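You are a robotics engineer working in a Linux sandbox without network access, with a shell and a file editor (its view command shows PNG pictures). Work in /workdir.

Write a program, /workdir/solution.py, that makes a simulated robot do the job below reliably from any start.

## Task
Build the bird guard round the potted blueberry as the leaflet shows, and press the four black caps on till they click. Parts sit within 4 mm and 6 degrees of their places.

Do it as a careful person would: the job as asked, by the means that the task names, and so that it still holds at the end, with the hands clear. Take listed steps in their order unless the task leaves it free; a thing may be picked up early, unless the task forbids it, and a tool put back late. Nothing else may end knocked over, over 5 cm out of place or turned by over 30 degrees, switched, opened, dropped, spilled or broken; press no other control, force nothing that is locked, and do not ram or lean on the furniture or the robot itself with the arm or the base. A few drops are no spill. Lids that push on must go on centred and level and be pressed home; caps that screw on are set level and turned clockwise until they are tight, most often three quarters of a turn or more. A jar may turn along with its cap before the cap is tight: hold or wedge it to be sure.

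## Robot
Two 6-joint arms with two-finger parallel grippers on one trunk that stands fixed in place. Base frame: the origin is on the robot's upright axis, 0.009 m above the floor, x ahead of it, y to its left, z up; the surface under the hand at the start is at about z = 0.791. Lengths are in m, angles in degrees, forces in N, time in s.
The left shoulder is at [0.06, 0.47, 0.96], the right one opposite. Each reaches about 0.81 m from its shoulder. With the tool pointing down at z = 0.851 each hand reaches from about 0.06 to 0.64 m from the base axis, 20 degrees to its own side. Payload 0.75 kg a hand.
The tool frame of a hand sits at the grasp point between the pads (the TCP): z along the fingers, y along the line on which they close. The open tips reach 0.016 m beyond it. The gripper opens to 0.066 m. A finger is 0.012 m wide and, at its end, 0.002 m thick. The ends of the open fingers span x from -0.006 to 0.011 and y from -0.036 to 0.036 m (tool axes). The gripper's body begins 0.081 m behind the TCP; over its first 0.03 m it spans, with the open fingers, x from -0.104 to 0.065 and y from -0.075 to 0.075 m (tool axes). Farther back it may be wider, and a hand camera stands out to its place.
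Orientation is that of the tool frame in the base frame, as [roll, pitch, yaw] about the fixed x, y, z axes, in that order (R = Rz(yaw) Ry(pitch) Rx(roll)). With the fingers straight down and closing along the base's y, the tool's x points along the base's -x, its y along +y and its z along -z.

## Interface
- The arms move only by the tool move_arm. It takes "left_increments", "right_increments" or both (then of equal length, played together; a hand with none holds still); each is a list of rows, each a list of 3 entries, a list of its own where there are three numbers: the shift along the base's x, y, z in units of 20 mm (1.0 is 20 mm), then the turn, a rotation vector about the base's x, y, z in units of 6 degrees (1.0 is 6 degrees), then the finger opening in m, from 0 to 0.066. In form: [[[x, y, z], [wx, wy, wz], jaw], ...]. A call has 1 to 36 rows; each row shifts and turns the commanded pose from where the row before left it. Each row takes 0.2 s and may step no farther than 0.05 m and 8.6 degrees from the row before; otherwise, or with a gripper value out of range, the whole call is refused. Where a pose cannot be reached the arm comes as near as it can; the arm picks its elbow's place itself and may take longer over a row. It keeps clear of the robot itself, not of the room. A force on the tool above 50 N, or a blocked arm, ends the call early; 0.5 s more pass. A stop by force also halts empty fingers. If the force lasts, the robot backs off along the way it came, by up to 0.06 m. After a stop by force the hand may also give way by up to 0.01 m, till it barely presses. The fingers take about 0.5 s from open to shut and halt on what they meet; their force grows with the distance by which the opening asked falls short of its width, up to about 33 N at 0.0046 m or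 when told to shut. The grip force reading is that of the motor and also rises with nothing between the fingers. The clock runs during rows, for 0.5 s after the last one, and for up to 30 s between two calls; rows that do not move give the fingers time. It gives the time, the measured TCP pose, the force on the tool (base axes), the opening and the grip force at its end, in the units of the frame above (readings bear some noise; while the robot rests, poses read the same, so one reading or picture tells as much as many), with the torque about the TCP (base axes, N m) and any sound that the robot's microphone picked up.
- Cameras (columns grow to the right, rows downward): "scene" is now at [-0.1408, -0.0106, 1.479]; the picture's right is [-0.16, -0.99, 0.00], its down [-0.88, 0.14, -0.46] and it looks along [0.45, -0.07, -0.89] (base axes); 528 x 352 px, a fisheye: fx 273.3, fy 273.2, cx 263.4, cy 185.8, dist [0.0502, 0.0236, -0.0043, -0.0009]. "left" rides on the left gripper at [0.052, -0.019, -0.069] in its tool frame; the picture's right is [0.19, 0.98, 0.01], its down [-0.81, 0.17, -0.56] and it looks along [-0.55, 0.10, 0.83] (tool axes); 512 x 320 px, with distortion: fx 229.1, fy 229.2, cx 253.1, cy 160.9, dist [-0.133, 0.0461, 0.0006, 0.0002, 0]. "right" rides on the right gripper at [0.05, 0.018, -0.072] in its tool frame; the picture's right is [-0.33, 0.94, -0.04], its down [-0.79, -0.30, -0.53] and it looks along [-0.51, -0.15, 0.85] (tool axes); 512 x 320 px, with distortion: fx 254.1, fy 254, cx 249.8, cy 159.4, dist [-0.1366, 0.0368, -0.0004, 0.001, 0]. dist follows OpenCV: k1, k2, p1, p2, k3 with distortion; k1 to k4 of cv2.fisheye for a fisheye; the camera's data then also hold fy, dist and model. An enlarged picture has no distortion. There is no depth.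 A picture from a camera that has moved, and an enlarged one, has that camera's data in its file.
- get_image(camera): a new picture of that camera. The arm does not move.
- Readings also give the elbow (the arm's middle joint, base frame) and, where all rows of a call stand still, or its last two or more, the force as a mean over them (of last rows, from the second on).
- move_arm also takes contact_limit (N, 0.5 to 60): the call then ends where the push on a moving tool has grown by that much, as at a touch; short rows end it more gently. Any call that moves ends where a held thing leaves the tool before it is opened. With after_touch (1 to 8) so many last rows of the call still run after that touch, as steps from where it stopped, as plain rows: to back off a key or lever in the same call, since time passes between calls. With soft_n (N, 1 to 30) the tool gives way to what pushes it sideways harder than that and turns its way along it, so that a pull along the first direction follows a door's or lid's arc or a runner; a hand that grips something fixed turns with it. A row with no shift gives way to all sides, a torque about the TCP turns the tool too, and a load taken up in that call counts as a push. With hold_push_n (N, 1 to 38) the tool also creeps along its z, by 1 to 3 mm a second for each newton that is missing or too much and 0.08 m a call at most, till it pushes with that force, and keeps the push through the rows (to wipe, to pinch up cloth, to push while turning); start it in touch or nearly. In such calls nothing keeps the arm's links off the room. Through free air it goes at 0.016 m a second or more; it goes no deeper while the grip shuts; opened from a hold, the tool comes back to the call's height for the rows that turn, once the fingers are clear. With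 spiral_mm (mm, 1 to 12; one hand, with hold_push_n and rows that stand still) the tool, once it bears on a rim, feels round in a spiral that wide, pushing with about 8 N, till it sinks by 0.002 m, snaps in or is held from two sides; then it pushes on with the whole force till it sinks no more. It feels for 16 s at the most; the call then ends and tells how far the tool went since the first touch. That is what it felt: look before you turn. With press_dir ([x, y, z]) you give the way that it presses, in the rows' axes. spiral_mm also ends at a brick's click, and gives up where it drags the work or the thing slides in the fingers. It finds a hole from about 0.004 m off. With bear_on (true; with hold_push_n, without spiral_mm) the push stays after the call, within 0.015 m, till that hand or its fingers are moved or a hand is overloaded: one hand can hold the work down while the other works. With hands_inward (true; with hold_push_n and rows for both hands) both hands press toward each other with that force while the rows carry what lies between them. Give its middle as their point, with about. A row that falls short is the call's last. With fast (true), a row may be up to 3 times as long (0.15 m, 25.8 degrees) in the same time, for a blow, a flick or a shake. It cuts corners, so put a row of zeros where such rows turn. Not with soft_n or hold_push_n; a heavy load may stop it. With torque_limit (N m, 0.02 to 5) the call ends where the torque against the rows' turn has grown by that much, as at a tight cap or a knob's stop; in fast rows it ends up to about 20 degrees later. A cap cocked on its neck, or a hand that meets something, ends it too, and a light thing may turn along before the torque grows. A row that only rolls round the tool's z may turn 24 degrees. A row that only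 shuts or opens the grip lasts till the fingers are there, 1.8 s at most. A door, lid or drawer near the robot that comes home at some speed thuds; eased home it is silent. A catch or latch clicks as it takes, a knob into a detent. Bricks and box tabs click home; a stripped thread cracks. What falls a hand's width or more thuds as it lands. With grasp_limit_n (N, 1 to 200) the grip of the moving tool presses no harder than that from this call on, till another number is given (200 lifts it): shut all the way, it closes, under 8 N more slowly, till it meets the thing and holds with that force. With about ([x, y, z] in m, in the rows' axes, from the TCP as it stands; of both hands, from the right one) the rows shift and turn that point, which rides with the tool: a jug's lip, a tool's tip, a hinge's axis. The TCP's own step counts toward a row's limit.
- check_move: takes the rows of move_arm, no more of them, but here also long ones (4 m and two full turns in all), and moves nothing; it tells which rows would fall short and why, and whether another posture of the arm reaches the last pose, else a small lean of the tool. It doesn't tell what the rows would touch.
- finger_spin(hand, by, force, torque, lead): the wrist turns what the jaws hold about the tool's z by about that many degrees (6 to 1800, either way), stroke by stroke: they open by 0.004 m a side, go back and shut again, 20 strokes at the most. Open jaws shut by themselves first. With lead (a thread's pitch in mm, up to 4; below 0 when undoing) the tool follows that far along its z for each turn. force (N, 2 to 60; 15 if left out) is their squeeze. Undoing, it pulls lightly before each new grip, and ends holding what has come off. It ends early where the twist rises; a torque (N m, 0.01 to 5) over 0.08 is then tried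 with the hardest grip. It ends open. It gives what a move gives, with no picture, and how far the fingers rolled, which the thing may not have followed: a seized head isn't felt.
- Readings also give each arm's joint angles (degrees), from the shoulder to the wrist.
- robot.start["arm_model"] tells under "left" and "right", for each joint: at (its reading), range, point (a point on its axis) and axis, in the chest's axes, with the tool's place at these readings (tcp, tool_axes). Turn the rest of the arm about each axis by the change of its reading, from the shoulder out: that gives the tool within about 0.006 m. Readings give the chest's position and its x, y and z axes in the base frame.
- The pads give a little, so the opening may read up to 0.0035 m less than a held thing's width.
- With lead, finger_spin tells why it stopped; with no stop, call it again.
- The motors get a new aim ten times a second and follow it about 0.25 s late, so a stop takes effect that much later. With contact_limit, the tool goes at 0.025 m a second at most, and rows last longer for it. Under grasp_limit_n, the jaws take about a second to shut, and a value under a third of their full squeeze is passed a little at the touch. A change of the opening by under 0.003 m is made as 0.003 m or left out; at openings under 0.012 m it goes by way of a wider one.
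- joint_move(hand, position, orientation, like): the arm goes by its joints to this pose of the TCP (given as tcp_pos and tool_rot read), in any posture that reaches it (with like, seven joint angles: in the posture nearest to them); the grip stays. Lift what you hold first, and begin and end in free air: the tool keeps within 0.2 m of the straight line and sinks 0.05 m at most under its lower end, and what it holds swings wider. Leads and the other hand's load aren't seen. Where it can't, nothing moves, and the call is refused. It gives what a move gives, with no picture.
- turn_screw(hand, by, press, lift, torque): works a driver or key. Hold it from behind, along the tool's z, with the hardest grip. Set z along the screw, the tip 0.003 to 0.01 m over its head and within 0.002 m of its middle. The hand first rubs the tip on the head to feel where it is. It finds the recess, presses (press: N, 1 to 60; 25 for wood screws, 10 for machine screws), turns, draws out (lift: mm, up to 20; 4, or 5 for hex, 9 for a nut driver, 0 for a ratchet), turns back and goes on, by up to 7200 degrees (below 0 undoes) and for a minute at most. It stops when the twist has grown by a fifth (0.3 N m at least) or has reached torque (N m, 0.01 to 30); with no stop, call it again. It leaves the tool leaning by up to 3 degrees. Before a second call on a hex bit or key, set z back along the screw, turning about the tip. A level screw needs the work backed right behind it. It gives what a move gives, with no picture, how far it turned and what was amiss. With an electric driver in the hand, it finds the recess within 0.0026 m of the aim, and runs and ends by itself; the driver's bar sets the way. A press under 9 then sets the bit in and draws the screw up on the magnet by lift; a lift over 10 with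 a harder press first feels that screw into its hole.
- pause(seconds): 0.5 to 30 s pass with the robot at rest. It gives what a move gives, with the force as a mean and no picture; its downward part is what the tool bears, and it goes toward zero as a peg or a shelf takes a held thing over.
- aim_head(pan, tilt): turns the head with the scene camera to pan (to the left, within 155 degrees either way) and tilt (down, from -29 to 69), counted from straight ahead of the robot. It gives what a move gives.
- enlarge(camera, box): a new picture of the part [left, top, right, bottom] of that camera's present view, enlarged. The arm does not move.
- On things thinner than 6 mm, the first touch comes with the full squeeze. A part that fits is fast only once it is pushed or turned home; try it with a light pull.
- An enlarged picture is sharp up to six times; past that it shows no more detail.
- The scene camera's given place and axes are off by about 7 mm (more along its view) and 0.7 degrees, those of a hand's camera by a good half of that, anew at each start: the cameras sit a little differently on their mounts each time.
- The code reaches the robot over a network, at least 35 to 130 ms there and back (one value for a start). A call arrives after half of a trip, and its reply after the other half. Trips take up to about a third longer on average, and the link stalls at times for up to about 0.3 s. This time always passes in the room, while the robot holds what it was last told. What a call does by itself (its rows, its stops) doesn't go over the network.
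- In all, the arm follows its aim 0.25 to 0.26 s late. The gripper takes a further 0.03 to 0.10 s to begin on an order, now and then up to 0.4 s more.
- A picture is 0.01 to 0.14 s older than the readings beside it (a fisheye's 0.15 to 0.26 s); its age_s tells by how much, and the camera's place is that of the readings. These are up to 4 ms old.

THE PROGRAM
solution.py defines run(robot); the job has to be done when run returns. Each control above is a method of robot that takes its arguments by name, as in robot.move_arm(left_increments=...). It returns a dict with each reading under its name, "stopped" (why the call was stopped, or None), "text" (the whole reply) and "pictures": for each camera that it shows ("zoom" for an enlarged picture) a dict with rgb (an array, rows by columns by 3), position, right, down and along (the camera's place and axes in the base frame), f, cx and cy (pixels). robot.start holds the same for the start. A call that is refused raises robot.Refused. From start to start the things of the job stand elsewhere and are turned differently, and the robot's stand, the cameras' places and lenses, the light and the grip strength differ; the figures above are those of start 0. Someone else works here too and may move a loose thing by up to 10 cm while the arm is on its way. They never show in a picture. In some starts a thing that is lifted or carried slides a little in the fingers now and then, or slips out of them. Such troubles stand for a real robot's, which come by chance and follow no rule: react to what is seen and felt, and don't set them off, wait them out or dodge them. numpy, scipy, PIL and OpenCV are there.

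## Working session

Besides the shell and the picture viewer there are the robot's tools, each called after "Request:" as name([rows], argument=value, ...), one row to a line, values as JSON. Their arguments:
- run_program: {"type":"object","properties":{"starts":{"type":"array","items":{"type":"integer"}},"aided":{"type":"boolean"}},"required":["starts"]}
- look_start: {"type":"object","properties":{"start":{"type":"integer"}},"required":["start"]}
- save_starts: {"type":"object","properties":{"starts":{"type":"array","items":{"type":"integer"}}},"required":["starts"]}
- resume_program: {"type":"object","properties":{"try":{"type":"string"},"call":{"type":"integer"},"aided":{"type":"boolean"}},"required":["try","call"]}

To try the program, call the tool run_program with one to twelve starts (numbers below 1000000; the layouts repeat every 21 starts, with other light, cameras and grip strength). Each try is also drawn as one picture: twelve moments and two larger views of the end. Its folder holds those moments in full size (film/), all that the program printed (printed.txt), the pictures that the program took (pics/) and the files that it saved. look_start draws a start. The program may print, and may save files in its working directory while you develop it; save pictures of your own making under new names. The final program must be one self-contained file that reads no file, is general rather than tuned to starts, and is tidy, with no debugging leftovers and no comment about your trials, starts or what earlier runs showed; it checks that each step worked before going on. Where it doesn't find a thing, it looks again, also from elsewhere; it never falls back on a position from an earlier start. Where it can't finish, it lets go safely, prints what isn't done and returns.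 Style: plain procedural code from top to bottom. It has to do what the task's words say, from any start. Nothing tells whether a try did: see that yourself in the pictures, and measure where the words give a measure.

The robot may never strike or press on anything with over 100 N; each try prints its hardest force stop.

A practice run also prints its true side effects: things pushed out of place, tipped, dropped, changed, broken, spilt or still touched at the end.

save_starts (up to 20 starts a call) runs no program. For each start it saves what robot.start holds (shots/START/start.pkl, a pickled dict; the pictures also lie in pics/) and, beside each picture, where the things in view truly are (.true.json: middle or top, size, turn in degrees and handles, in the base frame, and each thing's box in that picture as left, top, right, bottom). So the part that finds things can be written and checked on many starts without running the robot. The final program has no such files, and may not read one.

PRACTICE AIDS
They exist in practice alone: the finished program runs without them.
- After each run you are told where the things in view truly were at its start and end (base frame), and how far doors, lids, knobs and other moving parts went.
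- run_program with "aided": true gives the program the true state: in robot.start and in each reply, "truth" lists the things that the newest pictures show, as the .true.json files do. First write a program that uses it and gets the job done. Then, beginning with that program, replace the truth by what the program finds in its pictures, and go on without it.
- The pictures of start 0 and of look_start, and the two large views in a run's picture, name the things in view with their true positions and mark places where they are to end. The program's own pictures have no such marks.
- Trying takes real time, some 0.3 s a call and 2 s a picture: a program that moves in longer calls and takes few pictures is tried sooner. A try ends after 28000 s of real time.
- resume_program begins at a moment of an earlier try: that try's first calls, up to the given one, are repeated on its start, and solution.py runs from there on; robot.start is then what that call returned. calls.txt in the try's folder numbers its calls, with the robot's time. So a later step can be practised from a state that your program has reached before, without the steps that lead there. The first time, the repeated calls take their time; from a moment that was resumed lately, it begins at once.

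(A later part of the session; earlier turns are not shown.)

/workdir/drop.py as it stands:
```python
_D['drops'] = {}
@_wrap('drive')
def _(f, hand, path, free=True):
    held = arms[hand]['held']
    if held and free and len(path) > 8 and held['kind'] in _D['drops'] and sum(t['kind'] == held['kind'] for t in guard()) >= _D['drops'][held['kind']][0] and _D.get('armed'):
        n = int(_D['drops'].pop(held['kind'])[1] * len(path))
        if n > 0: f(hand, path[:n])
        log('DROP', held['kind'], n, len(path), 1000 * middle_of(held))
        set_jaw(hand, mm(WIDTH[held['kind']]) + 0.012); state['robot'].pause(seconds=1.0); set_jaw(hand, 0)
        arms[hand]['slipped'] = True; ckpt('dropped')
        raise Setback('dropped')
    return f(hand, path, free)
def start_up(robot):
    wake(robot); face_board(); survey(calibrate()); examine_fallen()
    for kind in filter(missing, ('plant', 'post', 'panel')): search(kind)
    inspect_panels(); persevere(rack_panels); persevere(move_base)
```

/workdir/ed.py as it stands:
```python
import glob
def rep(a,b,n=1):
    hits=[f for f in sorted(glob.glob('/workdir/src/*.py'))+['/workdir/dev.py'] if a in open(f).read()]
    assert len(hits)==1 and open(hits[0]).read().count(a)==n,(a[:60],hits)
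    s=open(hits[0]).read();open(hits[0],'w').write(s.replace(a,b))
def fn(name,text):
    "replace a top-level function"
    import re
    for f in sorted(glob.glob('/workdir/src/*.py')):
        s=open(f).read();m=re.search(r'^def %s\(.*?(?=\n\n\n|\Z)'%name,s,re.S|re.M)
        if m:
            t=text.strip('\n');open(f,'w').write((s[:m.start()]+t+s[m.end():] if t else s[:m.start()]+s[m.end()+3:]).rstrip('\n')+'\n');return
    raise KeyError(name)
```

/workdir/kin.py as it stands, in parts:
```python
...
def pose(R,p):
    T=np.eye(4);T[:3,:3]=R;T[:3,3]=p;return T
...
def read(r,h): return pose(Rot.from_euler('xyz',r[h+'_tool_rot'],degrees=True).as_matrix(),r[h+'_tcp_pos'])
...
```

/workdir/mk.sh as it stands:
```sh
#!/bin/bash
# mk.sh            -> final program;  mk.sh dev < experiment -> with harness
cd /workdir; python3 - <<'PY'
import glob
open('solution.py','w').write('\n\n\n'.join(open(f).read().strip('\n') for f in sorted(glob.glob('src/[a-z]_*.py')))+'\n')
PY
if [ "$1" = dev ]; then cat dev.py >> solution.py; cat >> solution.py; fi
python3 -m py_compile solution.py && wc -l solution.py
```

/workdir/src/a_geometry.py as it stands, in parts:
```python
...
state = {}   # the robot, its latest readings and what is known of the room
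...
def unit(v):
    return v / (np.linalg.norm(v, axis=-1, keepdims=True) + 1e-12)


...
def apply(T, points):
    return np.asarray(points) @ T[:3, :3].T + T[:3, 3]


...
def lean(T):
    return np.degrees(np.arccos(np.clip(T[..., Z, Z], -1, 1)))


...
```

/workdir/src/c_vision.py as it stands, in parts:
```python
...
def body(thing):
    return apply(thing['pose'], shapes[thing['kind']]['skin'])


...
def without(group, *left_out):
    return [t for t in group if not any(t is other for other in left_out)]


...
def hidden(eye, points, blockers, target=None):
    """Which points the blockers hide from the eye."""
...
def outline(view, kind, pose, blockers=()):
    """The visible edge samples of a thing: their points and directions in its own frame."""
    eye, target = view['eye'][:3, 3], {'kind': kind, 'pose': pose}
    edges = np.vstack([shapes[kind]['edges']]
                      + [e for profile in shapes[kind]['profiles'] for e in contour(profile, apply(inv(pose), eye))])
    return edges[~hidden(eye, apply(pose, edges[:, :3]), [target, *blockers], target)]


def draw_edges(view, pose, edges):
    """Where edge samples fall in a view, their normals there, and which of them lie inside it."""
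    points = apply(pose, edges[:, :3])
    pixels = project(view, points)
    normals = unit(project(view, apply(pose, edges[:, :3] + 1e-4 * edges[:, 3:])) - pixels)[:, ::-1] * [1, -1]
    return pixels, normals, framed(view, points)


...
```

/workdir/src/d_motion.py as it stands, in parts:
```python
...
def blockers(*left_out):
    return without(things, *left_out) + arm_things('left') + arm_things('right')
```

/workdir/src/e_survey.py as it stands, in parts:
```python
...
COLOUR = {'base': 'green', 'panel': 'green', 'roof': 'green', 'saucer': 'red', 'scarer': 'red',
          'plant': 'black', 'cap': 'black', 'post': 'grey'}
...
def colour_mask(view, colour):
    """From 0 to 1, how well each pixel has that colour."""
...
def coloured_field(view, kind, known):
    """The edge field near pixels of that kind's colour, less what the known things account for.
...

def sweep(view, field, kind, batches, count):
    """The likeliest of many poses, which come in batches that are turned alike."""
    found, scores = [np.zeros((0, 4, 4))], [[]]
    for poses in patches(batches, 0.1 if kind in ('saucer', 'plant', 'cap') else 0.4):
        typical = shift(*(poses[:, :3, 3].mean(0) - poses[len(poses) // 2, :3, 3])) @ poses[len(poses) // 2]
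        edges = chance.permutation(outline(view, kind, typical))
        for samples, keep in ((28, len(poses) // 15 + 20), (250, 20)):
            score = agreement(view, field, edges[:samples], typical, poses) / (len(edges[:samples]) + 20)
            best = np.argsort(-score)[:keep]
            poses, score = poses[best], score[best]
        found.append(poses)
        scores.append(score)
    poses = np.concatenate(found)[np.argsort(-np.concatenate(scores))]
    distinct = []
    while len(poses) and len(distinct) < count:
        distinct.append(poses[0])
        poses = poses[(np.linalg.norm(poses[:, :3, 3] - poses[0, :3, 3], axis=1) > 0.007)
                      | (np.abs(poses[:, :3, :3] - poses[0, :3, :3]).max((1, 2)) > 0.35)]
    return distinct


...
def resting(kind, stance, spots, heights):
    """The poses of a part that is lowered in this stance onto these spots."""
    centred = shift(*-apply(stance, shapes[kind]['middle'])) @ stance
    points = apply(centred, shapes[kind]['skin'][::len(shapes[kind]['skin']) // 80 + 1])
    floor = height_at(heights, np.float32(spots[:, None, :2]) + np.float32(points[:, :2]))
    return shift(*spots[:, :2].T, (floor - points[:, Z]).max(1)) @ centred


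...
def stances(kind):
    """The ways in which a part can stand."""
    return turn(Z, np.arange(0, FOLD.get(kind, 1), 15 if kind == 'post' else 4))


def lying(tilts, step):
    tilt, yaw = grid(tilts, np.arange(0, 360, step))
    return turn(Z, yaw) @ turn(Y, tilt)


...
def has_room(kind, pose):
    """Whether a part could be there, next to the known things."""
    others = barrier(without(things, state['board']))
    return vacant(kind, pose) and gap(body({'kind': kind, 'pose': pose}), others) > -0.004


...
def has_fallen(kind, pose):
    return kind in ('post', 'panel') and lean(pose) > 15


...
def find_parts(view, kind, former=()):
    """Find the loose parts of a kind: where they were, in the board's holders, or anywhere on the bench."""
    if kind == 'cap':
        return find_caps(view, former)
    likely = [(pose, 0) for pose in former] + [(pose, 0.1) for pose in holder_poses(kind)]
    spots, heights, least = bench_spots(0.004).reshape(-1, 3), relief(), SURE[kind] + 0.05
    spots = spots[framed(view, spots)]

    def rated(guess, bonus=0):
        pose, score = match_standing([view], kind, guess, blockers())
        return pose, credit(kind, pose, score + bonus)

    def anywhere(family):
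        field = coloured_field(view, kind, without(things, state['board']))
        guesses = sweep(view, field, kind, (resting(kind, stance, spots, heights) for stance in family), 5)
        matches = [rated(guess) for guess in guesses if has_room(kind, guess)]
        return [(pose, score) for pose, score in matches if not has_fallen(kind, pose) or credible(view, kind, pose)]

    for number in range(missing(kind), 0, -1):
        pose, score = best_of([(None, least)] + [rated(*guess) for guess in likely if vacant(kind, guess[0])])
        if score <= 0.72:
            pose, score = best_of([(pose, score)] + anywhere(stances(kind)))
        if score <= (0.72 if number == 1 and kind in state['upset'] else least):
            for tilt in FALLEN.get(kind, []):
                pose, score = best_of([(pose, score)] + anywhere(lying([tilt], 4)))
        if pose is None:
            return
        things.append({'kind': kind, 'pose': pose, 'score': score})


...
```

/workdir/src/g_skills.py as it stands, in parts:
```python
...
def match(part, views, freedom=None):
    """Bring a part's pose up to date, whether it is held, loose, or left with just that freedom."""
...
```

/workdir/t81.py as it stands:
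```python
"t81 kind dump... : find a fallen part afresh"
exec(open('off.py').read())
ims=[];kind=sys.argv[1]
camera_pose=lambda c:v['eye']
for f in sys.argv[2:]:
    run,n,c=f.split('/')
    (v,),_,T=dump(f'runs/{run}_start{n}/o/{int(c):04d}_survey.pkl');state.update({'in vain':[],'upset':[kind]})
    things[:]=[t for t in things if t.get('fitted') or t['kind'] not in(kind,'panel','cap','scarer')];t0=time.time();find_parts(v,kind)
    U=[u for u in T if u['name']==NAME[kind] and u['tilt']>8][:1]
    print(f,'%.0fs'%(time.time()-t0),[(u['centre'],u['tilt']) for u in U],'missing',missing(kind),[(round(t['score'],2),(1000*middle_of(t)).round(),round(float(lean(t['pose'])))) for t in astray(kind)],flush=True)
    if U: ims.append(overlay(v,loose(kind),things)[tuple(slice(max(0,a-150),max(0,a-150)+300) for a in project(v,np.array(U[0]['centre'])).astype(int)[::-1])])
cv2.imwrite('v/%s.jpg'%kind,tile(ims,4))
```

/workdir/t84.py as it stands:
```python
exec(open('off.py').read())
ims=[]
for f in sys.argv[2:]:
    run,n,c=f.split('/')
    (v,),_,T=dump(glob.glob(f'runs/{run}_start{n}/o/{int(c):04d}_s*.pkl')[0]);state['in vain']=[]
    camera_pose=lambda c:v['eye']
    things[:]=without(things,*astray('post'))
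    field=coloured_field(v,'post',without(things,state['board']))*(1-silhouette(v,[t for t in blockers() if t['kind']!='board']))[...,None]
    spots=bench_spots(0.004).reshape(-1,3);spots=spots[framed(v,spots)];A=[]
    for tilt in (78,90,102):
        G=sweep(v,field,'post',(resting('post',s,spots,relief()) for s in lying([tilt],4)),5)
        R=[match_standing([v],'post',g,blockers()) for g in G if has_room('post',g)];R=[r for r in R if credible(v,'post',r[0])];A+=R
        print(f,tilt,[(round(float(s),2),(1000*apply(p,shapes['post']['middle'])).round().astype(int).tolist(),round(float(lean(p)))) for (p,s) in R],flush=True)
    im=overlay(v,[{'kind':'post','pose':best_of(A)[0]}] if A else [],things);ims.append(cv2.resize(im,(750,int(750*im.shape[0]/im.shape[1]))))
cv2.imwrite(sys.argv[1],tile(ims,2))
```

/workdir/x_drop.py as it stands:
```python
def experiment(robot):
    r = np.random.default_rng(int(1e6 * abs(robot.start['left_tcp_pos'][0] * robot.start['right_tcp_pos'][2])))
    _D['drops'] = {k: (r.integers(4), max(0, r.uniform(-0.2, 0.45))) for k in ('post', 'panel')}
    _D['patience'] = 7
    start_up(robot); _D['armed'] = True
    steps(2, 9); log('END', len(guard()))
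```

View /workdir/v/a.jpg

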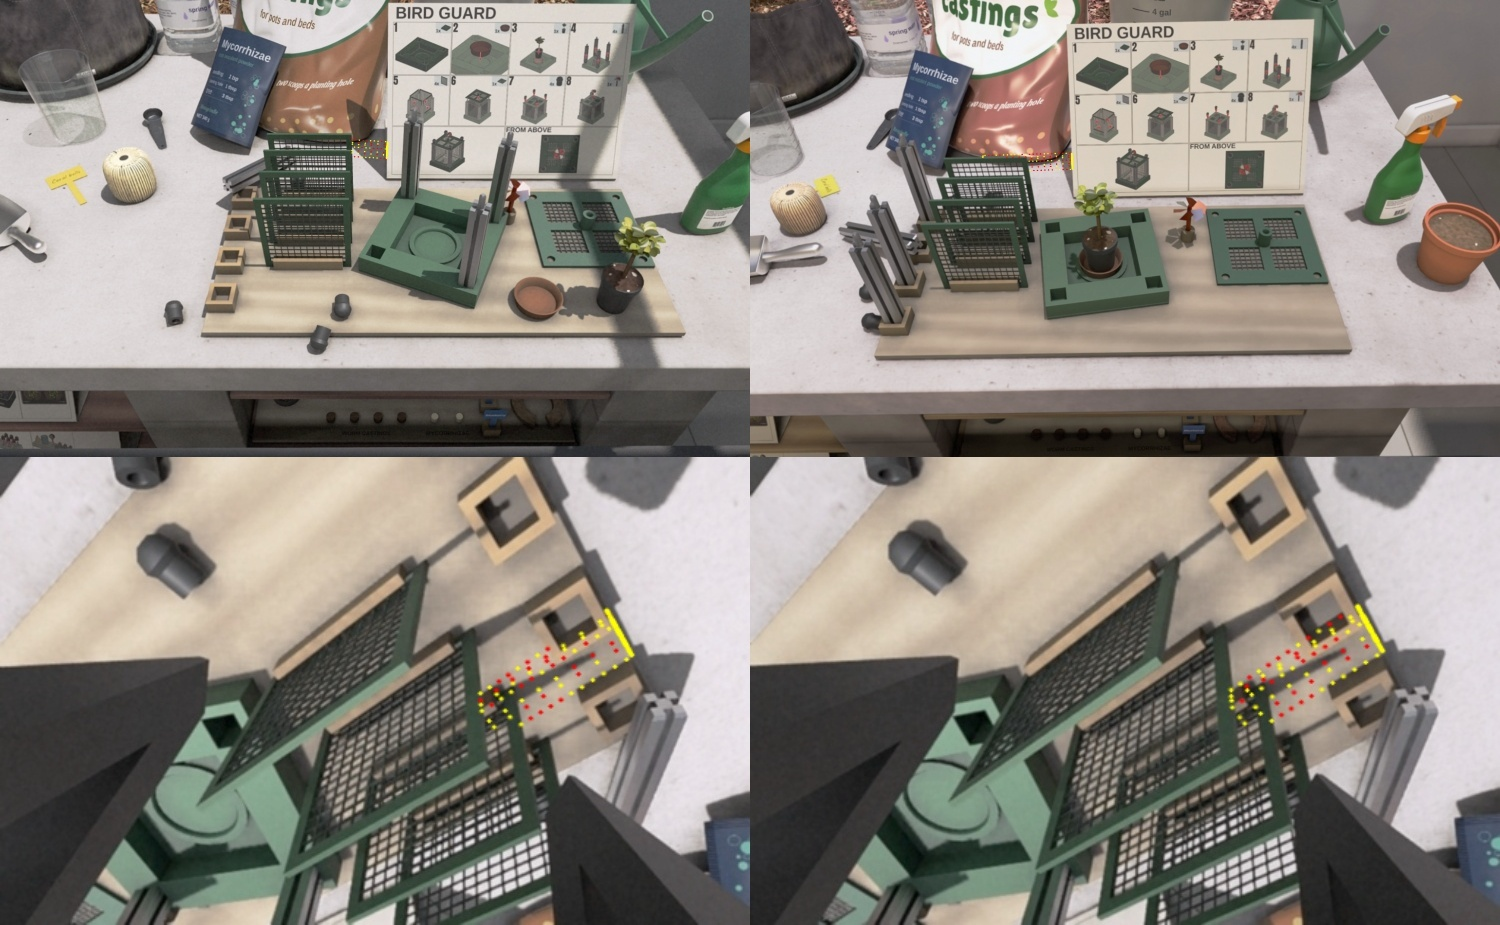

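```bash
cd /workdir && python3 - <<'EOF'
from ed import *
rep("""    return edges[~hidden(eye, apply(pose, edges[:, :3]), [target, *blockers], target)]""",
"""    if kind == 'post' and lean(pose) > 45:  # its ends, seen edge on, must not outweigh its sides
        edges = edges[(np.abs(edges[:, 3 + Z]) > 0.5) | (np.arange(len(edges)) % 5 == 0)]
    return edges[~hidden(eye, apply(pose, edges[:, :3]), [target, *blockers], target)]""")
EOF
(python3 t84.py v/a.jpg 030/119/229 028/109/187 028/109/318 > o1.txt 2>&1 & python3 t84.py v/b.jpg 030/119/270 030/116/200 > o2.txt 2>&1; wait); cat o1.txt o2.txt
```

```text
030/119/229 78 [(0.16, [744, -27, 840], 69), (0.31, [748, -25, 841], 81), (0.16, [728, -22, 841], 77), (0.39, [756, -24, 841], 84), (0.14, [721, -23, 840], 77)]
030/119/229 90 [(0.49, [348, -240, 834], 90), (0.49, [349, -233, 834], 90), (0.49, [346, -223, 834], 91), (0.44, [348, -288, 833], 89), (0.48, [348, -248, 834], 89)]
030/119/229 102 [(0.54, [756, -24, 839], 125), (0.19, [769, -23, 836], 104), (0.16, [753, -22, 836], 104), (0.55, [746, -24, 836], 110), (0.21, [778, -23, 836], 102)]
028/109/187 78 [(0.39, [736, 123, 833], 79), (0.43, [728, 122, 833], 78), (0.47, [744, 123, 832], 78), (0.54, [724, 121, 832], 70), (0.55, [732, 122, 832], 69)]
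028/109/187 90 [(0.58, [770, 127, 814], 98), (0.58, [764, 126, 815], 96), (0.58, [781, 128, 815], 89), (0.56, [755, 125, 814], 93), (0.59, [787, 128, 814], 91)]
028/109/187 102 [(0.51, [732, 122, 828], 103), (0.54, [734, 122, 829], 113), (0.53, [768, 127, 828], 102), (0.55, [726, 122, 829], 116), (0.49, [739, 123, 828], 102)]
028/109/318 78 [(0.85, [556, 415, 830], 65), (0.85, [549, 408, 835], 63), (0.88, [556, 418, 831], 67), (0.87, [554, 412, 831], 65), (0.85, [556, 420, 831], 70)]
028/109/318 90 [(0.78, [536, 389, 845], 90), (0.75, [536, 392, 847], 93), (0.77, [541, 409, 845], 101), (0.6, [578, 455, 816], 93), (0.77, [539, 401, 846], 97)]
028/109/318 102 [(0.88, [558, 424, 831], 103), (0.88, [554, 421, 835], 104), (0.88, [559, 425, 830], 103), (0.86, [551, 413, 835], 108), (0.86, [557, 419, 830], 107)]
030/119/270 78 [(0.41, [683, 192, 841], 63), (0.22, [639, 254, 840], 78), (0.5, [682, 195, 840], 61)]
030/119/270 90 [(0.51, [699, 191, 819], 86), (0.48, [693, 189, 830], 84), (0.44, [698, 187, 819], 87)]
030/119/270 102 [(0.23, [651, 234, 837], 102), (0.24, [655, 238, 836], 102), (0.24, [660, 226, 835], 102), (0.22, [659, 230, 836], 102)]
030/116/200 78 [(0.29, [721, -85, 836], 68), (0.38, [715, -84, 836], 64), (0.26, [730, -86, 836], 62), (0.28, [705, -86, 836], 67), (0.3, [699, -86, 836], 64)]
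030/116/200 90 [(0.27, [772, -90, 819], 81), (0.5, [761, -89, 819], 95), (0.42, [501, -70, 832], 91), (0.24, [766, -89, 819], 90)]
030/116/200 102 [(0.6, [717, -85, 834], 114), (0.38, [734, -86, 833], 102), (0.23, [742, -86, 833], 106), (0.35, [726, -85, 833], 109), (0.56, [709, -84, 833], 110)]
```

```bash
cd /workdir && python3 - <<'EOF'
from ed import *
rep('''def sweep(view, field, kind, batches, count):
    """The likeliest of many poses, which come in batches that are turned alike."""''','''def sweep(view, field, kind, batches, count, apart=0.007):
    """The likeliest distinct ones of many poses, which come in batches that are turned alike."""''')
rep("poses[0, :3, 3], axis=1) > 0.007)","poses[0, :3, 3], axis=1) > apart)")
EOF
sed -i 's/lying(\[tilt\],4)),5)/lying([tilt],4)),14,0.06)/; s/for (p,s) in R\]/for (p,s) in R if s>0.55]/' t84.py
(python3 t84.py v/a.jpg 030/119/229 028/109/318 > o1.txt 2>&1 & python3 t84.py v/b.jpg 028/109/187 030/116/200 > o2.txt 2>&1; wait); cat o1.txt o2.txt
```

```text
030/119/229 78 []
030/119/229 90 []
030/119/229 102 [(0.57, [343, -228, 848], 102)]
028/109/318 78 [(0.86, [555, 414, 831], 67), (0.7, [510, 354, 864], 81), (0.72, [526, 355, 846], 79), (0.59, [740, 123, 833], 77)]
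028/109/318 90 [(0.78, [536, 389, 845], 90), (0.61, [578, 456, 817], 96), (0.66, [575, 440, 815], 87), (0.76, [533, 383, 847], 87), (0.58, [770, 127, 814], 98), (0.58, [552, 353, 829], 90)]
028/109/318 102 [(0.87, [558, 423, 830], 103), (0.59, [563, 439, 829], 103), (0.7, [521, 363, 854], 101), (0.67, [524, 356, 849], 101)]
028/109/187 78 [(0.57, [740, 123, 832], 78)]
028/109/187 90 [(0.58, [770, 127, 814], 98)]
028/109/187 102 [(0.69, [559, 425, 829], 103), (0.55, [328, 244, 840], 102), (0.59, [671, 99, 839], 105)]
030/116/200 78 [(0.68, [624, -396, 837], 78), (0.64, [634, -384, 836], 78)]
030/116/200 90 [(0.58, [644, -422, 818], 88), (0.68, [645, -402, 819], 89), (0.63, [629, -346, 837], 88)]
030/116/200 102 [(0.6, [718, -85, 833], 109), (0.57, [624, -413, 833], 103), (0.62, [606, -384, 851], 102), (0.62, [619, -339, 845], 102)]
```

```bash
cd /workdir && python3 - <<'EOF'
s=open('t84.py').read()
s=s.replace("ims=[]","""ims=[]
def col(v,kind,p):
    px,_,i=draw_edges(v,p,outline(v,kind,p,blockers()))
    return round(float(cv2.remap(cv2.dilate(colour_mask(v,COLOUR[kind]),None),np.float32(px[i])[None],None,1).mean()),2)""").replace("round(float(lean(p))))","round(float(lean(p))),col(v,'post',p))")
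open('t84.py','w').write(s)
EOF
(python3 t84.py v/a.jpg 030/119/270 028/109/318 > o1.txt 2>&1 & python3 t84.py v/b.jpg 028/109/187 030/116/200 > o2.txt 2>&1; wait); cat o1.txt o2.txt
```

```text
030/119/270 78 []
030/119/270 90 []
030/119/270 102 []
028/109/318 78 [(0.86, [555, 414, 831], 67, 0.94), (0.69, [509, 356, 866], 77, 0.78), (0.72, [526, 355, 846], 79, 0.86), (0.59, [740, 123, 833], 77, 0.33)]
028/109/318 90 [(0.78, [536, 389, 845], 90, 0.78), (0.61, [578, 456, 817], 96, 0.78), (0.67, [578, 448, 814], 77, 0.77), (0.76, [533, 383, 847], 87, 0.8), (0.58, [771, 127, 814], 91, 0.41), (0.58, [553, 352, 829], 91, 0.84)]
028/109/318 102 [(0.88, [558, 424, 831], 103, 0.92), (0.59, [563, 439, 829], 103, 0.64), (0.7, [521, 363, 854], 101, 0.76), (0.67, [524, 356, 849], 101, 0.84)]
028/109/187 78 [(0.57, [740, 123, 832], 78, 0.31)]
028/109/187 90 [(0.58, [770, 127, 814], 98, 0.42)]
028/109/187 102 [(0.69, [559, 425, 829], 103, 0.89), (0.55, [328, 244, 840], 102, 0.21), (0.59, [671, 99, 839], 105, 0.37)]
030/116/200 78 [(0.68, [624, -396, 837], 78, 0.37), (0.64, [634, -384, 836], 78, 0.37)]
030/116/200 90 [(0.58, [644, -422, 818], 88, 0.33), (0.68, [645, -402, 819], 89, 0.41), (0.63, [629, -346, 837], 88, 0.39)]
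030/116/200 102 [(0.6, [718, -85, 833], 109, 0.86), (0.57, [624, -413, 833], 103, 0.28), (0.62, [606, -384, 851], 102, 0.31), (0.62, [619, -339, 845], 102, 0.39)]
```

```bash
cd /workdir && python3 - <<'EOF'
from ed import *
fn('credible','''
def credible(view, kind, pose, score):
    """Whether a match for a fallen part is good, has its colour, and is neither mostly hidden nor seen edge on."""
    eye, points = view['eye'][:3, 3], body({'kind': kind, 'pose': pose})
    pixels, _, inside = draw_edges(view, pose, outline(view, kind, pose, blockers()))
    columns, rows = np.int32(pixels[inside]).T
    edge_on = kind == 'panel' and abs(unit(pose[:3, 3] - eye) @ pose[:3, X]) < 0.25
    return score > 0.62 and has_room(kind, pose) and np.mean(hidden(eye, points, blockers())) < 0.6 and not edge_on \\
        and cv2.dilate(colour_mask(view, COLOUR[kind]), None)[rows, columns].sum() > 0.7 * len(rows)
''')
rep("""    def anywhere(family):
        field = coloured_field(view, kind, without(things, state['board']))
        guesses = sweep(view, field, kind, (resting(kind, stance, spots, heights) for stance in family), 5)
        matches = [rated(guess) for guess in guesses if has_room(kind, guess)]
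        return [(pose, score) for pose, score in matches if not has_fallen(kind, pose) or credible(view, kind, pose)]
""","""    def anywhere(family, *variety):
        field = coloured_field(view, kind, without(things, state['board']))
        guesses = sweep(view, field, kind, (resting(kind, stance, spots, heights) for stance in family), *variety)
        matches = [rated(guess) for guess in guesses if has_room(kind, guess)]
        return [match for match in matches if not has_fallen(kind, match[0]) or credible(view, kind, *match)]
""")
rep("anywhere(stances(kind)))","anywhere(stances(kind), 5))")
rep("anywhere(lying([tilt], 4)))","anywhere(lying([tilt], 4), 14, 0.05))")
EOF
grep -n -A6 "^def framed" src/c_vision.py
(python3 t81.py panel 021/41/394 > o1.txt 2>&1 && python3 t81.py post 028/109/318 028/109/187 030/116/200 >> o1.txt 2>&1 &  python3 t81.py panel  021/34/381 021/41/497 027/113/422 > o2.txt 2>&1; wait); cat o1.txt o2.txt | sed 's/array//g; s/np.float64//g'
```

```text
78:def framed(view, points):
79-    pixels = project(view, points)
80-    return ((pixels > 3) & (pixels < np.array(view['image'].shape[1::-1]) - 4)).all(1) \
81-        & (apply(inv(view['eye']), points)[:, Z] > 0.03)
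82-
83-
84-def colours_at(view, pixels):
021/41/394 125s [([0.508, 0.035, 0.858], 40)] missing 0 []
028/109/318 71s [([0.557, 0.42, 0.832], 103)] missing 0 [((0.88), ([558., 424., 831.]), 103)]
028/109/187 74s [([0.557, 0.42, 0.832], 103)] missing 1 []
030/116/200 68s [([0.113, 0.348, 0.019], 90)] missing 1 []
021/34/381 149s [([0.389, 0.305, 0.815], 90)] missing 0 [((0.77), ([389., 301., 815.]), 69)]
021/41/497 138s [([0.53, 0.027, 0.835], 77)] missing 0 [((0.75), ([534.,  26., 837.]), 77)]
027/113/422 91s [([0.405, 0.19, 0.831], 100)] missing 0 [((0.78), ([410., 190., 828.]), 79)]
```

```bash
cd /workdir && sed -i "s/n = int(_D\['drops'\].pop(held\['kind'\])\[1\] \* len(path))/n = int(_D['drops'].pop(held['kind'])[1])/" drop.py && sed -i "s/max(0, r.uniform(-0.2, 0.45))/r.integers(1, 4)/" x_drop.py && cat drop.py x_drop.py | ./mk.sh dev
```

```text
2441 solution.py
```

Request:
run_program(starts=[120,121,122,123,124,125,126,127], aided=true)

```text
start 120: the program ran to its end; ended at 683 s after 404 calls; force stops 0; side effects: none; picture: runs/031_start120/film.png
truly, at the start (base frame, m): grooved post middle [0.526, 0.231, 0.902], turned 86.0 degrees; mesh panel middle [0.532, 0.109, 0.877], turned -91.0 degrees; grooved post middle [0.453, 0.232, 0.902], turned 89.0 degrees; mesh panel middle [0.481, 0.11, 0.877], turned -91.0 degrees; grooved post middle [0.379, 0.232, 0.902], turned 89.0 degrees; mesh panel middle [0.426, 0.111, 0.877], turned -91.0 degrees; grooved post middle [0.306, 0.233, 0.902], turned 89.0 degrees; mesh panel middle [0.377, 0.111, 0.877], turned -91.0 degrees; little saucer middle [0.3, -0.233, 0.812], turned -91.0 degrees; potted blueberry middle [0.29, -0.41, 0.881], turned -119.0 degrees; mesh roof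 middle [0.455, -0.348, 0.82], turned -91.0 degrees; bird scarer middle [0.476, -0.221, 0.841], turned -91.0 degrees; post cap middle [0.262, 0.031, 0.816], turned 57.0 degrees; post cap middle [0.535, 0.298, 0.803], turned -128.0 degrees; post cap middle [0.326, 0.036, 0.816], turned 79.0 degrees; post cap middle [0.218, -0.053, 0.803], turned 127.0 degrees
truly, at the end (base frame, m): grooved post middle [0.515, -0.169, 0.908], turned -1.0 degrees; mesh panel middle [0.445, -0.021, 0.91], turned -1.0 degrees; grooved post middle [0.371, -0.019, 0.908], turned 179.0 degrees; mesh panel middle [0.37, -0.094, 0.91], turned -91.0 degrees; grooved post middle [0.369, -0.166, 0.908], turned -1.0 degrees; mesh panel middle [0.516, -0.095, 0.91], turned -91.0 degrees; grooved post middle [0.518, -0.022, 0.908], turned 89.0 degrees; mesh panel middle [0.442, -0.168, 0.91], turned 179.0 degrees; little saucer middle [0.3, -0.233, 0.812], turned -91.0 degrees; potted blueberry middle [0.29, -0.41, 0.881], turned -119.0 degrees; mesh roof middle [0.455, -0.348, 0.82], turned -91.0 degrees; bird scarer middle [0.476, -0.221, 0.841], turned -91.0 degrees; post cap middle [0.262, 0.031, 0.816], turned 57.0 degrees; post cap middle [0.535, 0.298, 0.803], turned -128.0 degrees; post cap middle [0.326, 0.036, 0.816], turned 79.0 degrees; post cap middle [0.218, -0.053, 0.803], turned 127.0 degrees
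Setback: the left arm was stopped (stopped in row 1 (left hand): the held thing left the tool; the commanded pose is now the measured one).
Setback: dropped.

start 121: the program ran to its end; ended at 1468 s after 452 calls; force stops 0; side effects: guard cap on the floor; guard post on the floor; picture: runs/031_start121/film.png
truly, at the start (base frame, m): grooved post middle [0.633, 0.267, 0.903], turned 84.0 degrees; mesh panel middle [0.625, 0.153, 0.879], turned -96.0 degrees; grooved post middle [0.564, 0.275, 0.903], turned 175.0 degrees; mesh panel middle [0.579, 0.158, 0.879], turned -96.0 degrees; grooved post middle [0.495, 0.282, 0.903], turned -99.0 degrees; mesh panel middle [0.532, 0.163, 0.879], turned -96.0 degrees; grooved post middle [0.426, 0.29, 0.903], turned 84.0 degrees; mesh panel middle [0.484, 0.168, 0.879], turned -96.0 degrees; little saucer middle [0.378, -0.149, 0.819], turned -96.0 degrees; potted blueberry middle [0.348, -0.329, 0.884], turned 16.0 degrees; mesh roof middle [0.513, -0.271, 0.826], turned -96.0 degrees; bird scarer middle [0.545, -0.153, 0.846], turned -96.0 degrees; post cap middle [0.403, 0.336, 0.81], turned 168.0 degrees; post cap middle [0.587, 0.351, 0.81], turned -106.0 degrees; post cap middle [0.34, 0.258, 0.814], turned -173.0 degrees; post cap middle [0.307, 0.039, 0.81], turned 162.0 degrees
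truly, at the end (base frame, m): grooved post middle [0.416, -0.08, 0.909], turned 76.0 degrees; mesh panel middle [0.625, 0.153, 0.879], turned -96.0 degrees; grooved post middle [0.585, 0.02, 0.909], turned -104.0 degrees; mesh panel middle [0.579, 0.158, 0.879], turned -96.0 degrees; grooved post middle [0.551, -0.114, 0.909], turned 76.0 degrees; mesh panel middle [0.532, 0.163, 0.879], turned -96.0 degrees; grooved post middle [-0.133, 0.502, 0.009], turned -168.0 degrees; mesh panel middle [0.484, 0.168, 0.879], turned -96.0 degrees; little saucer middle [0.378, -0.149, 0.819], turned -96.0 degrees; potted blueberry middle [0.348, -0.329, 0.884], turned 16.0 degrees; mesh roof middle [0.513, -0.271, 0.826], turned -96.0 degrees; bird scarer middle [0.545, -0.153, 0.846], turned -96.0 degrees; post cap middle [0.403, 0.336, 0.81], turned 168.0 degrees; post cap middle [0.587, 0.351, 0.81], turned -106.0 degrees; post cap middle [-0.424, 2.481, 0.01], turned 70.0 degrees; post cap middle [0.307, 0.039, 0.81], turned 162.0 degrees
Setback: dropped.
Setback: no hand can take the post to its place.
Setback: no hand can take the post to its place.
Setback: the post is not seen where it should be.
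Setback: no hand can take the post to its place.
Setback: the post is not seen where it should be.
Setback: the post is not seen where it should be.
FAILED RuntimeError('too many')

start 122: the program ran to its end; ended at 1103 s after 384 calls; force stops 0; side effects: none; picture: runs/031_start122/film.png
truly, at the start (base frame, m): grooved post middle [0.55, 0.242, 0.92], turned 94.0 degrees; mesh panel middle [0.562, 0.121, 0.894], turned -86.0 degrees; grooved post middle [0.477, 0.237, 0.92], turned 94.0 degrees; mesh panel middle [0.512, 0.118, 0.894], turned -86.0 degrees; grooved post middle [0.404, 0.232, 0.92], turned -83.0 degrees; mesh panel middle [0.463, 0.115, 0.894], turned -86.0 degrees; grooved post middle [0.33, 0.228, 0.92], turned 94.0 degrees; mesh panel middle [0.413, 0.112, 0.894], turned -86.0 degrees; little saucer middle [0.361, -0.237, 0.83], turned -86.0 degrees; potted blueberry middle [0.366, -0.349, 0.899], turned -86.0 degrees; mesh roof middle [0.524, -0.339, 0.838], turned -86.0 degrees; bird scarer middle [0.617, 0.068, 0.846], turned -57.0 degrees; post cap middle [0.38, 0.043, 0.833], turned 40.0 degrees; post cap middle [0.483, 0.305, 0.821], turned 142.0 degrees; post cap middle [0.247, 0.173, 0.821], turned -170.0 degrees; guard board middle [0.454, -0.089, 0.825], turned -86.0 degrees
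truly, at the end (base frame, m): grooved post middle [0.384, -0.168, 0.926], turned -4.0 degrees; mesh panel middle [0.562, 0.121, 0.894], turned -86.0 degrees; grooved post middle [0.487, 0.131, 0.843], turned -86.0 degrees; mesh panel middle [0.512, 0.118, 0.894], turned -86.0 degrees; grooved post middle [0.53, -0.178, 0.926], turned 176.0 degrees; mesh panel middle [0.457, 0.115, 0.894], turned -86.0 degrees; grooved post middle [0.541, -0.032, 0.926], turned 86.0 degrees; mesh panel middle [0.413, 0.112, 0.894], turned -86.0 degrees; little saucer middle [0.361, -0.237, 0.83], turned -86.0 degrees; potted blueberry middle [0.366, -0.349, 0.899], turned -86.0 degrees; mesh roof middle [0.524, -0.339, 0.838], turned -86.0 degrees; bird scarer middle [0.617, 0.068, 0.846], turned -57.0 degrees; post cap middle [0.38, 0.043, 0.834], turned 39.0 degrees; post cap middle [0.608, 0.162, 0.826], turned 28.0 degrees; post cap middle [0.483, 0.305, 0.821], turned 141.0 degrees; post cap middle [0.247, 0.173, 0.821], turned -170.0 degrees
Setback: dropped.
Setback: no hand can take the post to its place.
Setback: no hand can take the post to its place.
Setback: the post is not seen where it should be.
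Setback: no hand can take the post to its place.
Setback: no hand can take the post to its place.
Setback: the post is not seen where it should be.
FAILED RuntimeError('too many')

start 123: the program ran to its end; ended at 624 s after 284 calls; force stops 0; side effects: none; picture: runs/031_start123/film.png
truly, at the start (base frame, m): grooved post middle [0.553, 0.229, 0.913], turned 91.0 degrees; mesh panel middle [0.563, 0.112, 0.889], turned -89.0 degrees; grooved post middle [0.482, 0.228, 0.913], turned 91.0 degrees; mesh panel middle [0.514, 0.111, 0.889], turned -89.0 degrees; grooved post middle [0.411, 0.226, 0.913], turned 91.0 degrees; mesh panel middle [0.465, 0.11, 0.889], turned -89.0 degrees; grooved post middle [0.34, 0.224, 0.913], turned 91.0 degrees; mesh panel middle [0.415, 0.109, 0.889], turned -89.0 degrees; little saucer middle [0.301, 0.029, 0.827], turned 50.0 degrees; potted blueberry middle [0.353, -0.335, 0.893], turned -89.0 degrees; mesh roof middle [0.506, -0.331, 0.834], turned -89.0 degrees; bird scarer middle [0.521, -0.208, 0.855], turned -89.0 degrees; post cap middle [0.389, 0.298, 0.818], turned -103.0 degrees; post cap middle [0.3, 0.235, 0.83], turned 21.0 degrees; post cap middle [0.268, -0.064, 0.818], turned -166.0 degrees; post cap middle [0.614, 0.056, 0.818], turned 94.0 degrees
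truly, at the end (base frame, m): grooved post middle [0.532, -0.172, 0.919], turned 92.0 degrees; mesh panel middle [0.563, 0.112, 0.889], turned -89.0 degrees; grooved post middle [0.602, 0.267, 0.817], turned -43.0 degrees; mesh panel middle [0.514, 0.111, 0.889], turned -89.0 degrees; grooved post middle [0.39, -0.177, 0.919], turned 2.0 degrees; mesh panel middle [0.465, 0.11, 0.889], turned -89.0 degrees; grooved post middle [0.527, -0.03, 0.919], turned 92.0 degrees; mesh panel middle [0.416, 0.109, 0.889], turned -89.0 degrees; little saucer middle [0.302, 0.029, 0.827], turned 50.0 degrees; potted blueberry middle [0.353, -0.335, 0.893], turned -89.0 degrees; mesh roof middle [0.506, -0.331, 0.834], turned -89.0 degrees; bird scarer middle [0.521, -0.21, 0.855], turned -89.0 degrees; post cap middle [0.389, 0.298, 0.818], turned -103.0 degrees; post cap middle [0.3, 0.235, 0.83], turned 21.0 degrees; post cap middle [0.268, -0.064, 0.818], turned -166.0 degrees; post cap middle [0.614, 0.056, 0.818], turned 94.0 degrees
Setback: dropped.
Setback: no hand can take the post to its place.
Setback: no hand can take the post to its place.
Setback: no hand can take the post to its place.
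Setback: no hand can take the post to its place.
Setback: no hand can take the post to its place.
Setback: no hand can take the post to its place.
FAILED RuntimeError('too many')

start 124: the program ran to its end; ended at 815 s after 436 calls; force stops 0; side effects: none; picture: runs/031_start124/film.png
truly, at the start (base frame, m): grooved post middle [0.57, 0.325, 0.918], turned 89.0 degrees; mesh panel middle [0.575, 0.205, 0.892], turned -91.0 degrees; grooved post middle [0.497, 0.327, 0.918], turned 175.0 degrees; mesh panel middle [0.522, 0.206, 0.892], turned -91.0 degrees; grooved post middle [0.424, 0.328, 0.918], turned 89.0 degrees; mesh panel middle [0.471, 0.207, 0.892], turned -91.0 degrees; grooved post middle [0.352, 0.329, 0.918], turned 89.0 degrees; mesh panel middle [0.424, 0.208, 0.892], turned -91.0 degrees; little saucer middle [0.343, -0.133, 0.829], turned -91.0 degrees; potted blueberry middle [0.321, -0.314, 0.897], turned -131.0 degrees; mesh roof middle [0.497, -0.247, 0.836], turned -91.0 degrees; bird scarer middle [0.518, -0.122, 0.858], turned -91.0 degrees; post cap middle [0.305, 0.08, 0.832], turned 112.0 degrees; post cap middle [0.41, 0.391, 0.819], turned -128.0 degrees; post cap middle [0.267, 0.005, 0.819], turned 177.0 degrees; guard board middle [0.448, 0.006, 0.824], turned -91.0 degrees
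truly, at the end (base frame, m): grooved post middle [0.523, 0.102, 0.923], turned 97.0 degrees; mesh panel middle [0.532, 0.031, 0.925], turned -83.0 degrees; grooved post middle [0.379, 0.084, 0.923], turned -82.0 degrees; mesh panel middle [0.47, -0.051, 0.925], turned -173.0 degrees; grooved post middle [0.542, -0.042, 0.923], turned 7.0 degrees; mesh panel middle [0.452, 0.093, 0.925], turned 8.0 degrees; grooved post middle [0.397, -0.06, 0.923], turned 97.0 degrees; mesh panel middle [0.389, 0.011, 0.925], turned -83.0 degrees; little saucer middle [0.343, -0.133, 0.829], turned -91.0 degrees; potted blueberry middle [0.321, -0.314, 0.897], turned -131.0 degrees; mesh roof middle [0.497, -0.247, 0.836], turned -91.0 degrees; bird scarer middle [0.518, -0.122, 0.858], turned -91.0 degrees; post cap middle [0.305, 0.08, 0.832], turned 112.0 degrees; post cap middle [0.41, 0.391, 0.819], turned -128.0 degrees; post cap middle [0.635, 0.288, 0.819], turned 67.0 degrees; post cap middle [0.267, 0.005, 0.819], turned 177.0 degrees
truly, parts that move: small spray bottle trigger turns from 0 (shut) to 20 (open) degrees: -0 at the start, -0 to -0 on the way, -0 at the end
Setback: dropped.
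Setback: no hand can take the post to its place.
Setback: dropped.

start 125: the program ran to its end; ended at 841 s after 434 calls; force stops 0; side effects: none; picture: runs/031_start125/film.png
truly, at the start (base frame, m): grooved post middle [0.605, 0.15, 0.898], turned -91.0 degrees; mesh panel middle [0.599, 0.035, 0.874], turned -95.0 degrees; grooved post middle [0.535, 0.156, 0.898], turned 85.0 degrees; mesh panel middle [0.554, 0.039, 0.874], turned -95.0 degrees; grooved post middle [0.466, 0.161, 0.898], turned 85.0 degrees; mesh panel middle [0.494, 0.034, 0.874], turned -97.0 degrees; grooved post middle [0.396, 0.167, 0.898], turned 85.0 degrees; mesh panel middle [0.454, 0.047, 0.874], turned -95.0 degrees; little saucer middle [0.361, -0.275, 0.813], turned -95.0 degrees; potted blueberry middle [0.352, -0.381, 0.878], turned -95.0 degrees; mesh roof middle [0.501, -0.394, 0.82], turned -95.0 degrees; bird scarer middle [0.529, -0.275, 0.84], turned -95.0 degrees; post cap middle [0.617, 0.199, 0.804], turned -175.0 degrees; post cap middle [0.544, 0.269, 0.804], turned 84.0 degrees; post cap middle [0.294, -0.032, 0.804], turned 24.0 degrees; post cap middle [0.412, 0.011, 0.816], turned -127.0 degrees
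truly, at the end (base frame, m): grooved post middle [0.444, -0.077, 0.903], turned -95.0 degrees; mesh panel middle [0.689, 0.051, 0.801], turned -92.0 degrees; grooved post middle [0.433, -0.216, 0.903], turned -5.0 degrees; mesh panel middle [0.515, -0.082, 0.905], turned 175.0 degrees; grooved post middle [0.571, -0.227, 0.903], turned -95.0 degrees; mesh panel middle [0.577, -0.158, 0.905], turned -95.0 degrees; grooved post middle [0.583, -0.088, 0.903], turned -5.0 degrees; mesh panel middle [0.503, -0.221, 0.905], turned 175.0 degrees; little saucer middle [0.362, -0.275, 0.813], turned -95.0 degrees; potted blueberry middle [0.352, -0.381, 0.878], turned -95.0 degrees; mesh roof middle [0.501, -0.394, 0.82], turned -95.0 degrees; bird scarer middle [0.53, -0.275, 0.84], turned -95.0 degrees; post cap middle [0.617, 0.199, 0.804], turned -175.0 degrees; post cap middle [0.544, 0.269, 0.804], turned 84.0 degrees; post cap middle [0.294, -0.032, 0.804], turned 24.0 degrees; post cap middle [0.414, 0.011, 0.816], turned -123.0 degrees
Setback: dropped.
Setback: dropped.
Setback: the left arm was stopped (stopped in row 3 (left hand): the held thing left the tool; the commanded pose is now the measured one).
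Setback: no hand can take the panel to its place.
Setback: no hand can take the panel to its place.
Setback: no hand can take the panel to its place.
Setback: no hand can take the panel to its place.
FAILED RuntimeError('too many')

start 126: the program ran to its end; ended at 1856 s after 508 calls; force stops 0; side effects: none; picture: runs/031_start126/film.png
truly, at the start (base frame, m): grooved post middle [0.589, 0.303, 0.899], turned 94.0 degrees; mesh panel middle [0.605, 0.186, 0.874], turned -86.0 degrees; grooved post middle [0.519, 0.298, 0.899], turned 94.0 degrees; mesh panel middle [0.556, 0.183, 0.874], turned -86.0 degrees; grooved post middle [0.448, 0.293, 0.899], turned 94.0 degrees; mesh panel middle [0.507, 0.179, 0.874], turned -86.0 degrees; grooved post middle [0.377, 0.287, 0.899], turned 94.0 degrees; mesh panel middle [0.439, 0.162, 0.874], turned -73.0 degrees; little saucer middle [0.41, -0.162, 0.812], turned -86.0 degrees; potted blueberry middle [0.416, -0.27, 0.879], turned -86.0 degrees; mesh roof middle [0.568, -0.26, 0.82], turned -86.0 degrees; bird scarer middle [0.578, -0.136, 0.84], turned -86.0 degrees; post cap middle [0.392, 0.055, 0.815], turned -99.0 degrees; post cap middle [0.33, 0.321, 0.803], turned -54.0 degrees; post cap middle [0.401, 0.377, 0.803], turned -105.0 degrees; post cap middle [0.316, 0.161, 0.803], turned -122.0 degrees
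truly, at the end (base frame, m): grooved post middle [0.555, 0.058, 0.905], turned 109.0 degrees; mesh panel middle [0.605, 0.186, 0.874], turned -86.0 degrees; grooved post middle [0.468, -0.123, 0.905], turned 20.0 degrees; mesh panel middle [0.556, 0.183, 0.874], turned -86.0 degrees; grooved post middle [0.476, 0.204, 0.825], turned -82.0 degrees; mesh panel middle [0.508, 0.179, 0.874], turned -86.0 degrees; grooved post middle [0.601, -0.076, 0.905], turned -71.0 degrees; mesh panel middle [0.456, 0.173, 0.874], turned -86.0 degrees; little saucer middle [0.41, -0.162, 0.812], turned -86.0 degrees; potted blueberry middle [0.416, -0.27, 0.879], turned -86.0 degrees; mesh roof middle [0.568, -0.26, 0.82], turned -86.0 degrees; post cap middle [0.392, 0.055, 0.815], turned -99.0 degrees; post cap middle [0.33, 0.321, 0.803], turned -54.0 degrees; post cap middle [0.401, 0.377, 0.803], turned -105.0 degrees; post cap middle [0.316, 0.161, 0.803], turned -122.0 degrees; small spray bottle trigger middle [0.655, -0.568, 0.971], turned to -0.0 degrees (shut 0.0, open 20.0)
truly, parts that move: small spray bottle trigger turns from 0 (shut) to 20 (open) degrees: -0 at the start, -0 to -0 on the way, -0 at the end
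Setback: dropped.
Setback: no loose post is to be found.
Setback: no loose post is to be found.
Setback: the post is not seen where it should be.
Setback: the post is not seen where it should be.
Setback: no loose post is to be found.
Setback: no hand can take the post to its place.
FAILED RuntimeError('too many')

start 127: the program ran to its end; ended at 599 s after 276 calls; force stops 0; side effects: none; picture: runs/031_start127/film.png
truly, at the start (base frame, m): grooved post middle [0.557, 0.333, 0.908], turned -179.0 degrees; mesh panel middle [0.574, 0.213, 0.883], turned -85.0 degrees; grooved post middle [0.484, 0.327, 0.908], turned 95.0 degrees; mesh panel middle [0.524, 0.209, 0.883], turned -85.0 degrees; grooved post middle [0.411, 0.321, 0.908], turned 95.0 degrees; mesh panel middle [0.47, 0.205, 0.883], turned -85.0 degrees; grooved post middle [0.338, 0.316, 0.908], turned 95.0 degrees; mesh panel middle [0.422, 0.201, 0.883], turned -85.0 degrees; little saucer middle [0.376, -0.149, 0.819], turned -85.0 degrees; potted blueberry middle [0.383, -0.26, 0.887], turned -85.0 degrees; mesh roof middle [0.54, -0.248, 0.826], turned -85.0 degrees; bird scarer middle [0.55, -0.12, 0.848], turned -85.0 degrees; post cap middle [0.289, 0.041, 0.809], turned -141.0 degrees; post cap middle [0.339, 0.129, 0.822], turned 147.0 degrees; post cap middle [0.297, 0.286, 0.822], turned -160.0 degrees; post cap middle [0.684, 0.162, 0.809], turned 154.0 degrees
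truly, at the end (base frame, m): grooved post middle [0.532, 0.107, 0.914], turned -167.0 degrees; mesh panel middle [0.574, 0.213, 0.883], turned -85.0 degrees; grooved post middle [0.506, 0.434, 0.825], turned 167.0 degrees; mesh panel middle [0.524, 0.209, 0.883], turned -85.0 degrees; grooved post middle [0.566, -0.035, 0.914], turned 13.0 degrees; mesh panel middle [0.47, 0.205, 0.883], turned -85.0 degrees; grooved post middle [0.424, -0.069, 0.914], turned 103.0 degrees; mesh panel middle [0.422, 0.201, 0.883], turned -85.0 degrees; little saucer middle [0.376, -0.149, 0.819], turned -85.0 degrees; potted blueberry middle [0.383, -0.26, 0.887], turned -85.0 degrees; mesh roof middle [0.54, -0.248, 0.826], turned -85.0 degrees; bird scarer middle [0.55, -0.12, 0.848], turned -85.0 degrees; post cap middle [0.289, 0.041, 0.809], turned -141.0 degrees; post cap middle [0.339, 0.129, 0.822], turned 147.0 degrees; post cap middle [0.297, 0.286, 0.822], turned -160.0 degrees; post cap middle [0.684, 0.162, 0.809], turned 154.0 degrees
Setback: dropped.
Setback: no hand can take the post to its place.
Setback: no hand can take the post to its place.
Setback: no hand can take the post to its place.
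Setback: no hand can take the post to its place.
Setback: no hand can take the post to its place.
Setback: no hand can take the post to its place.
FAILED RuntimeError('too many')
```

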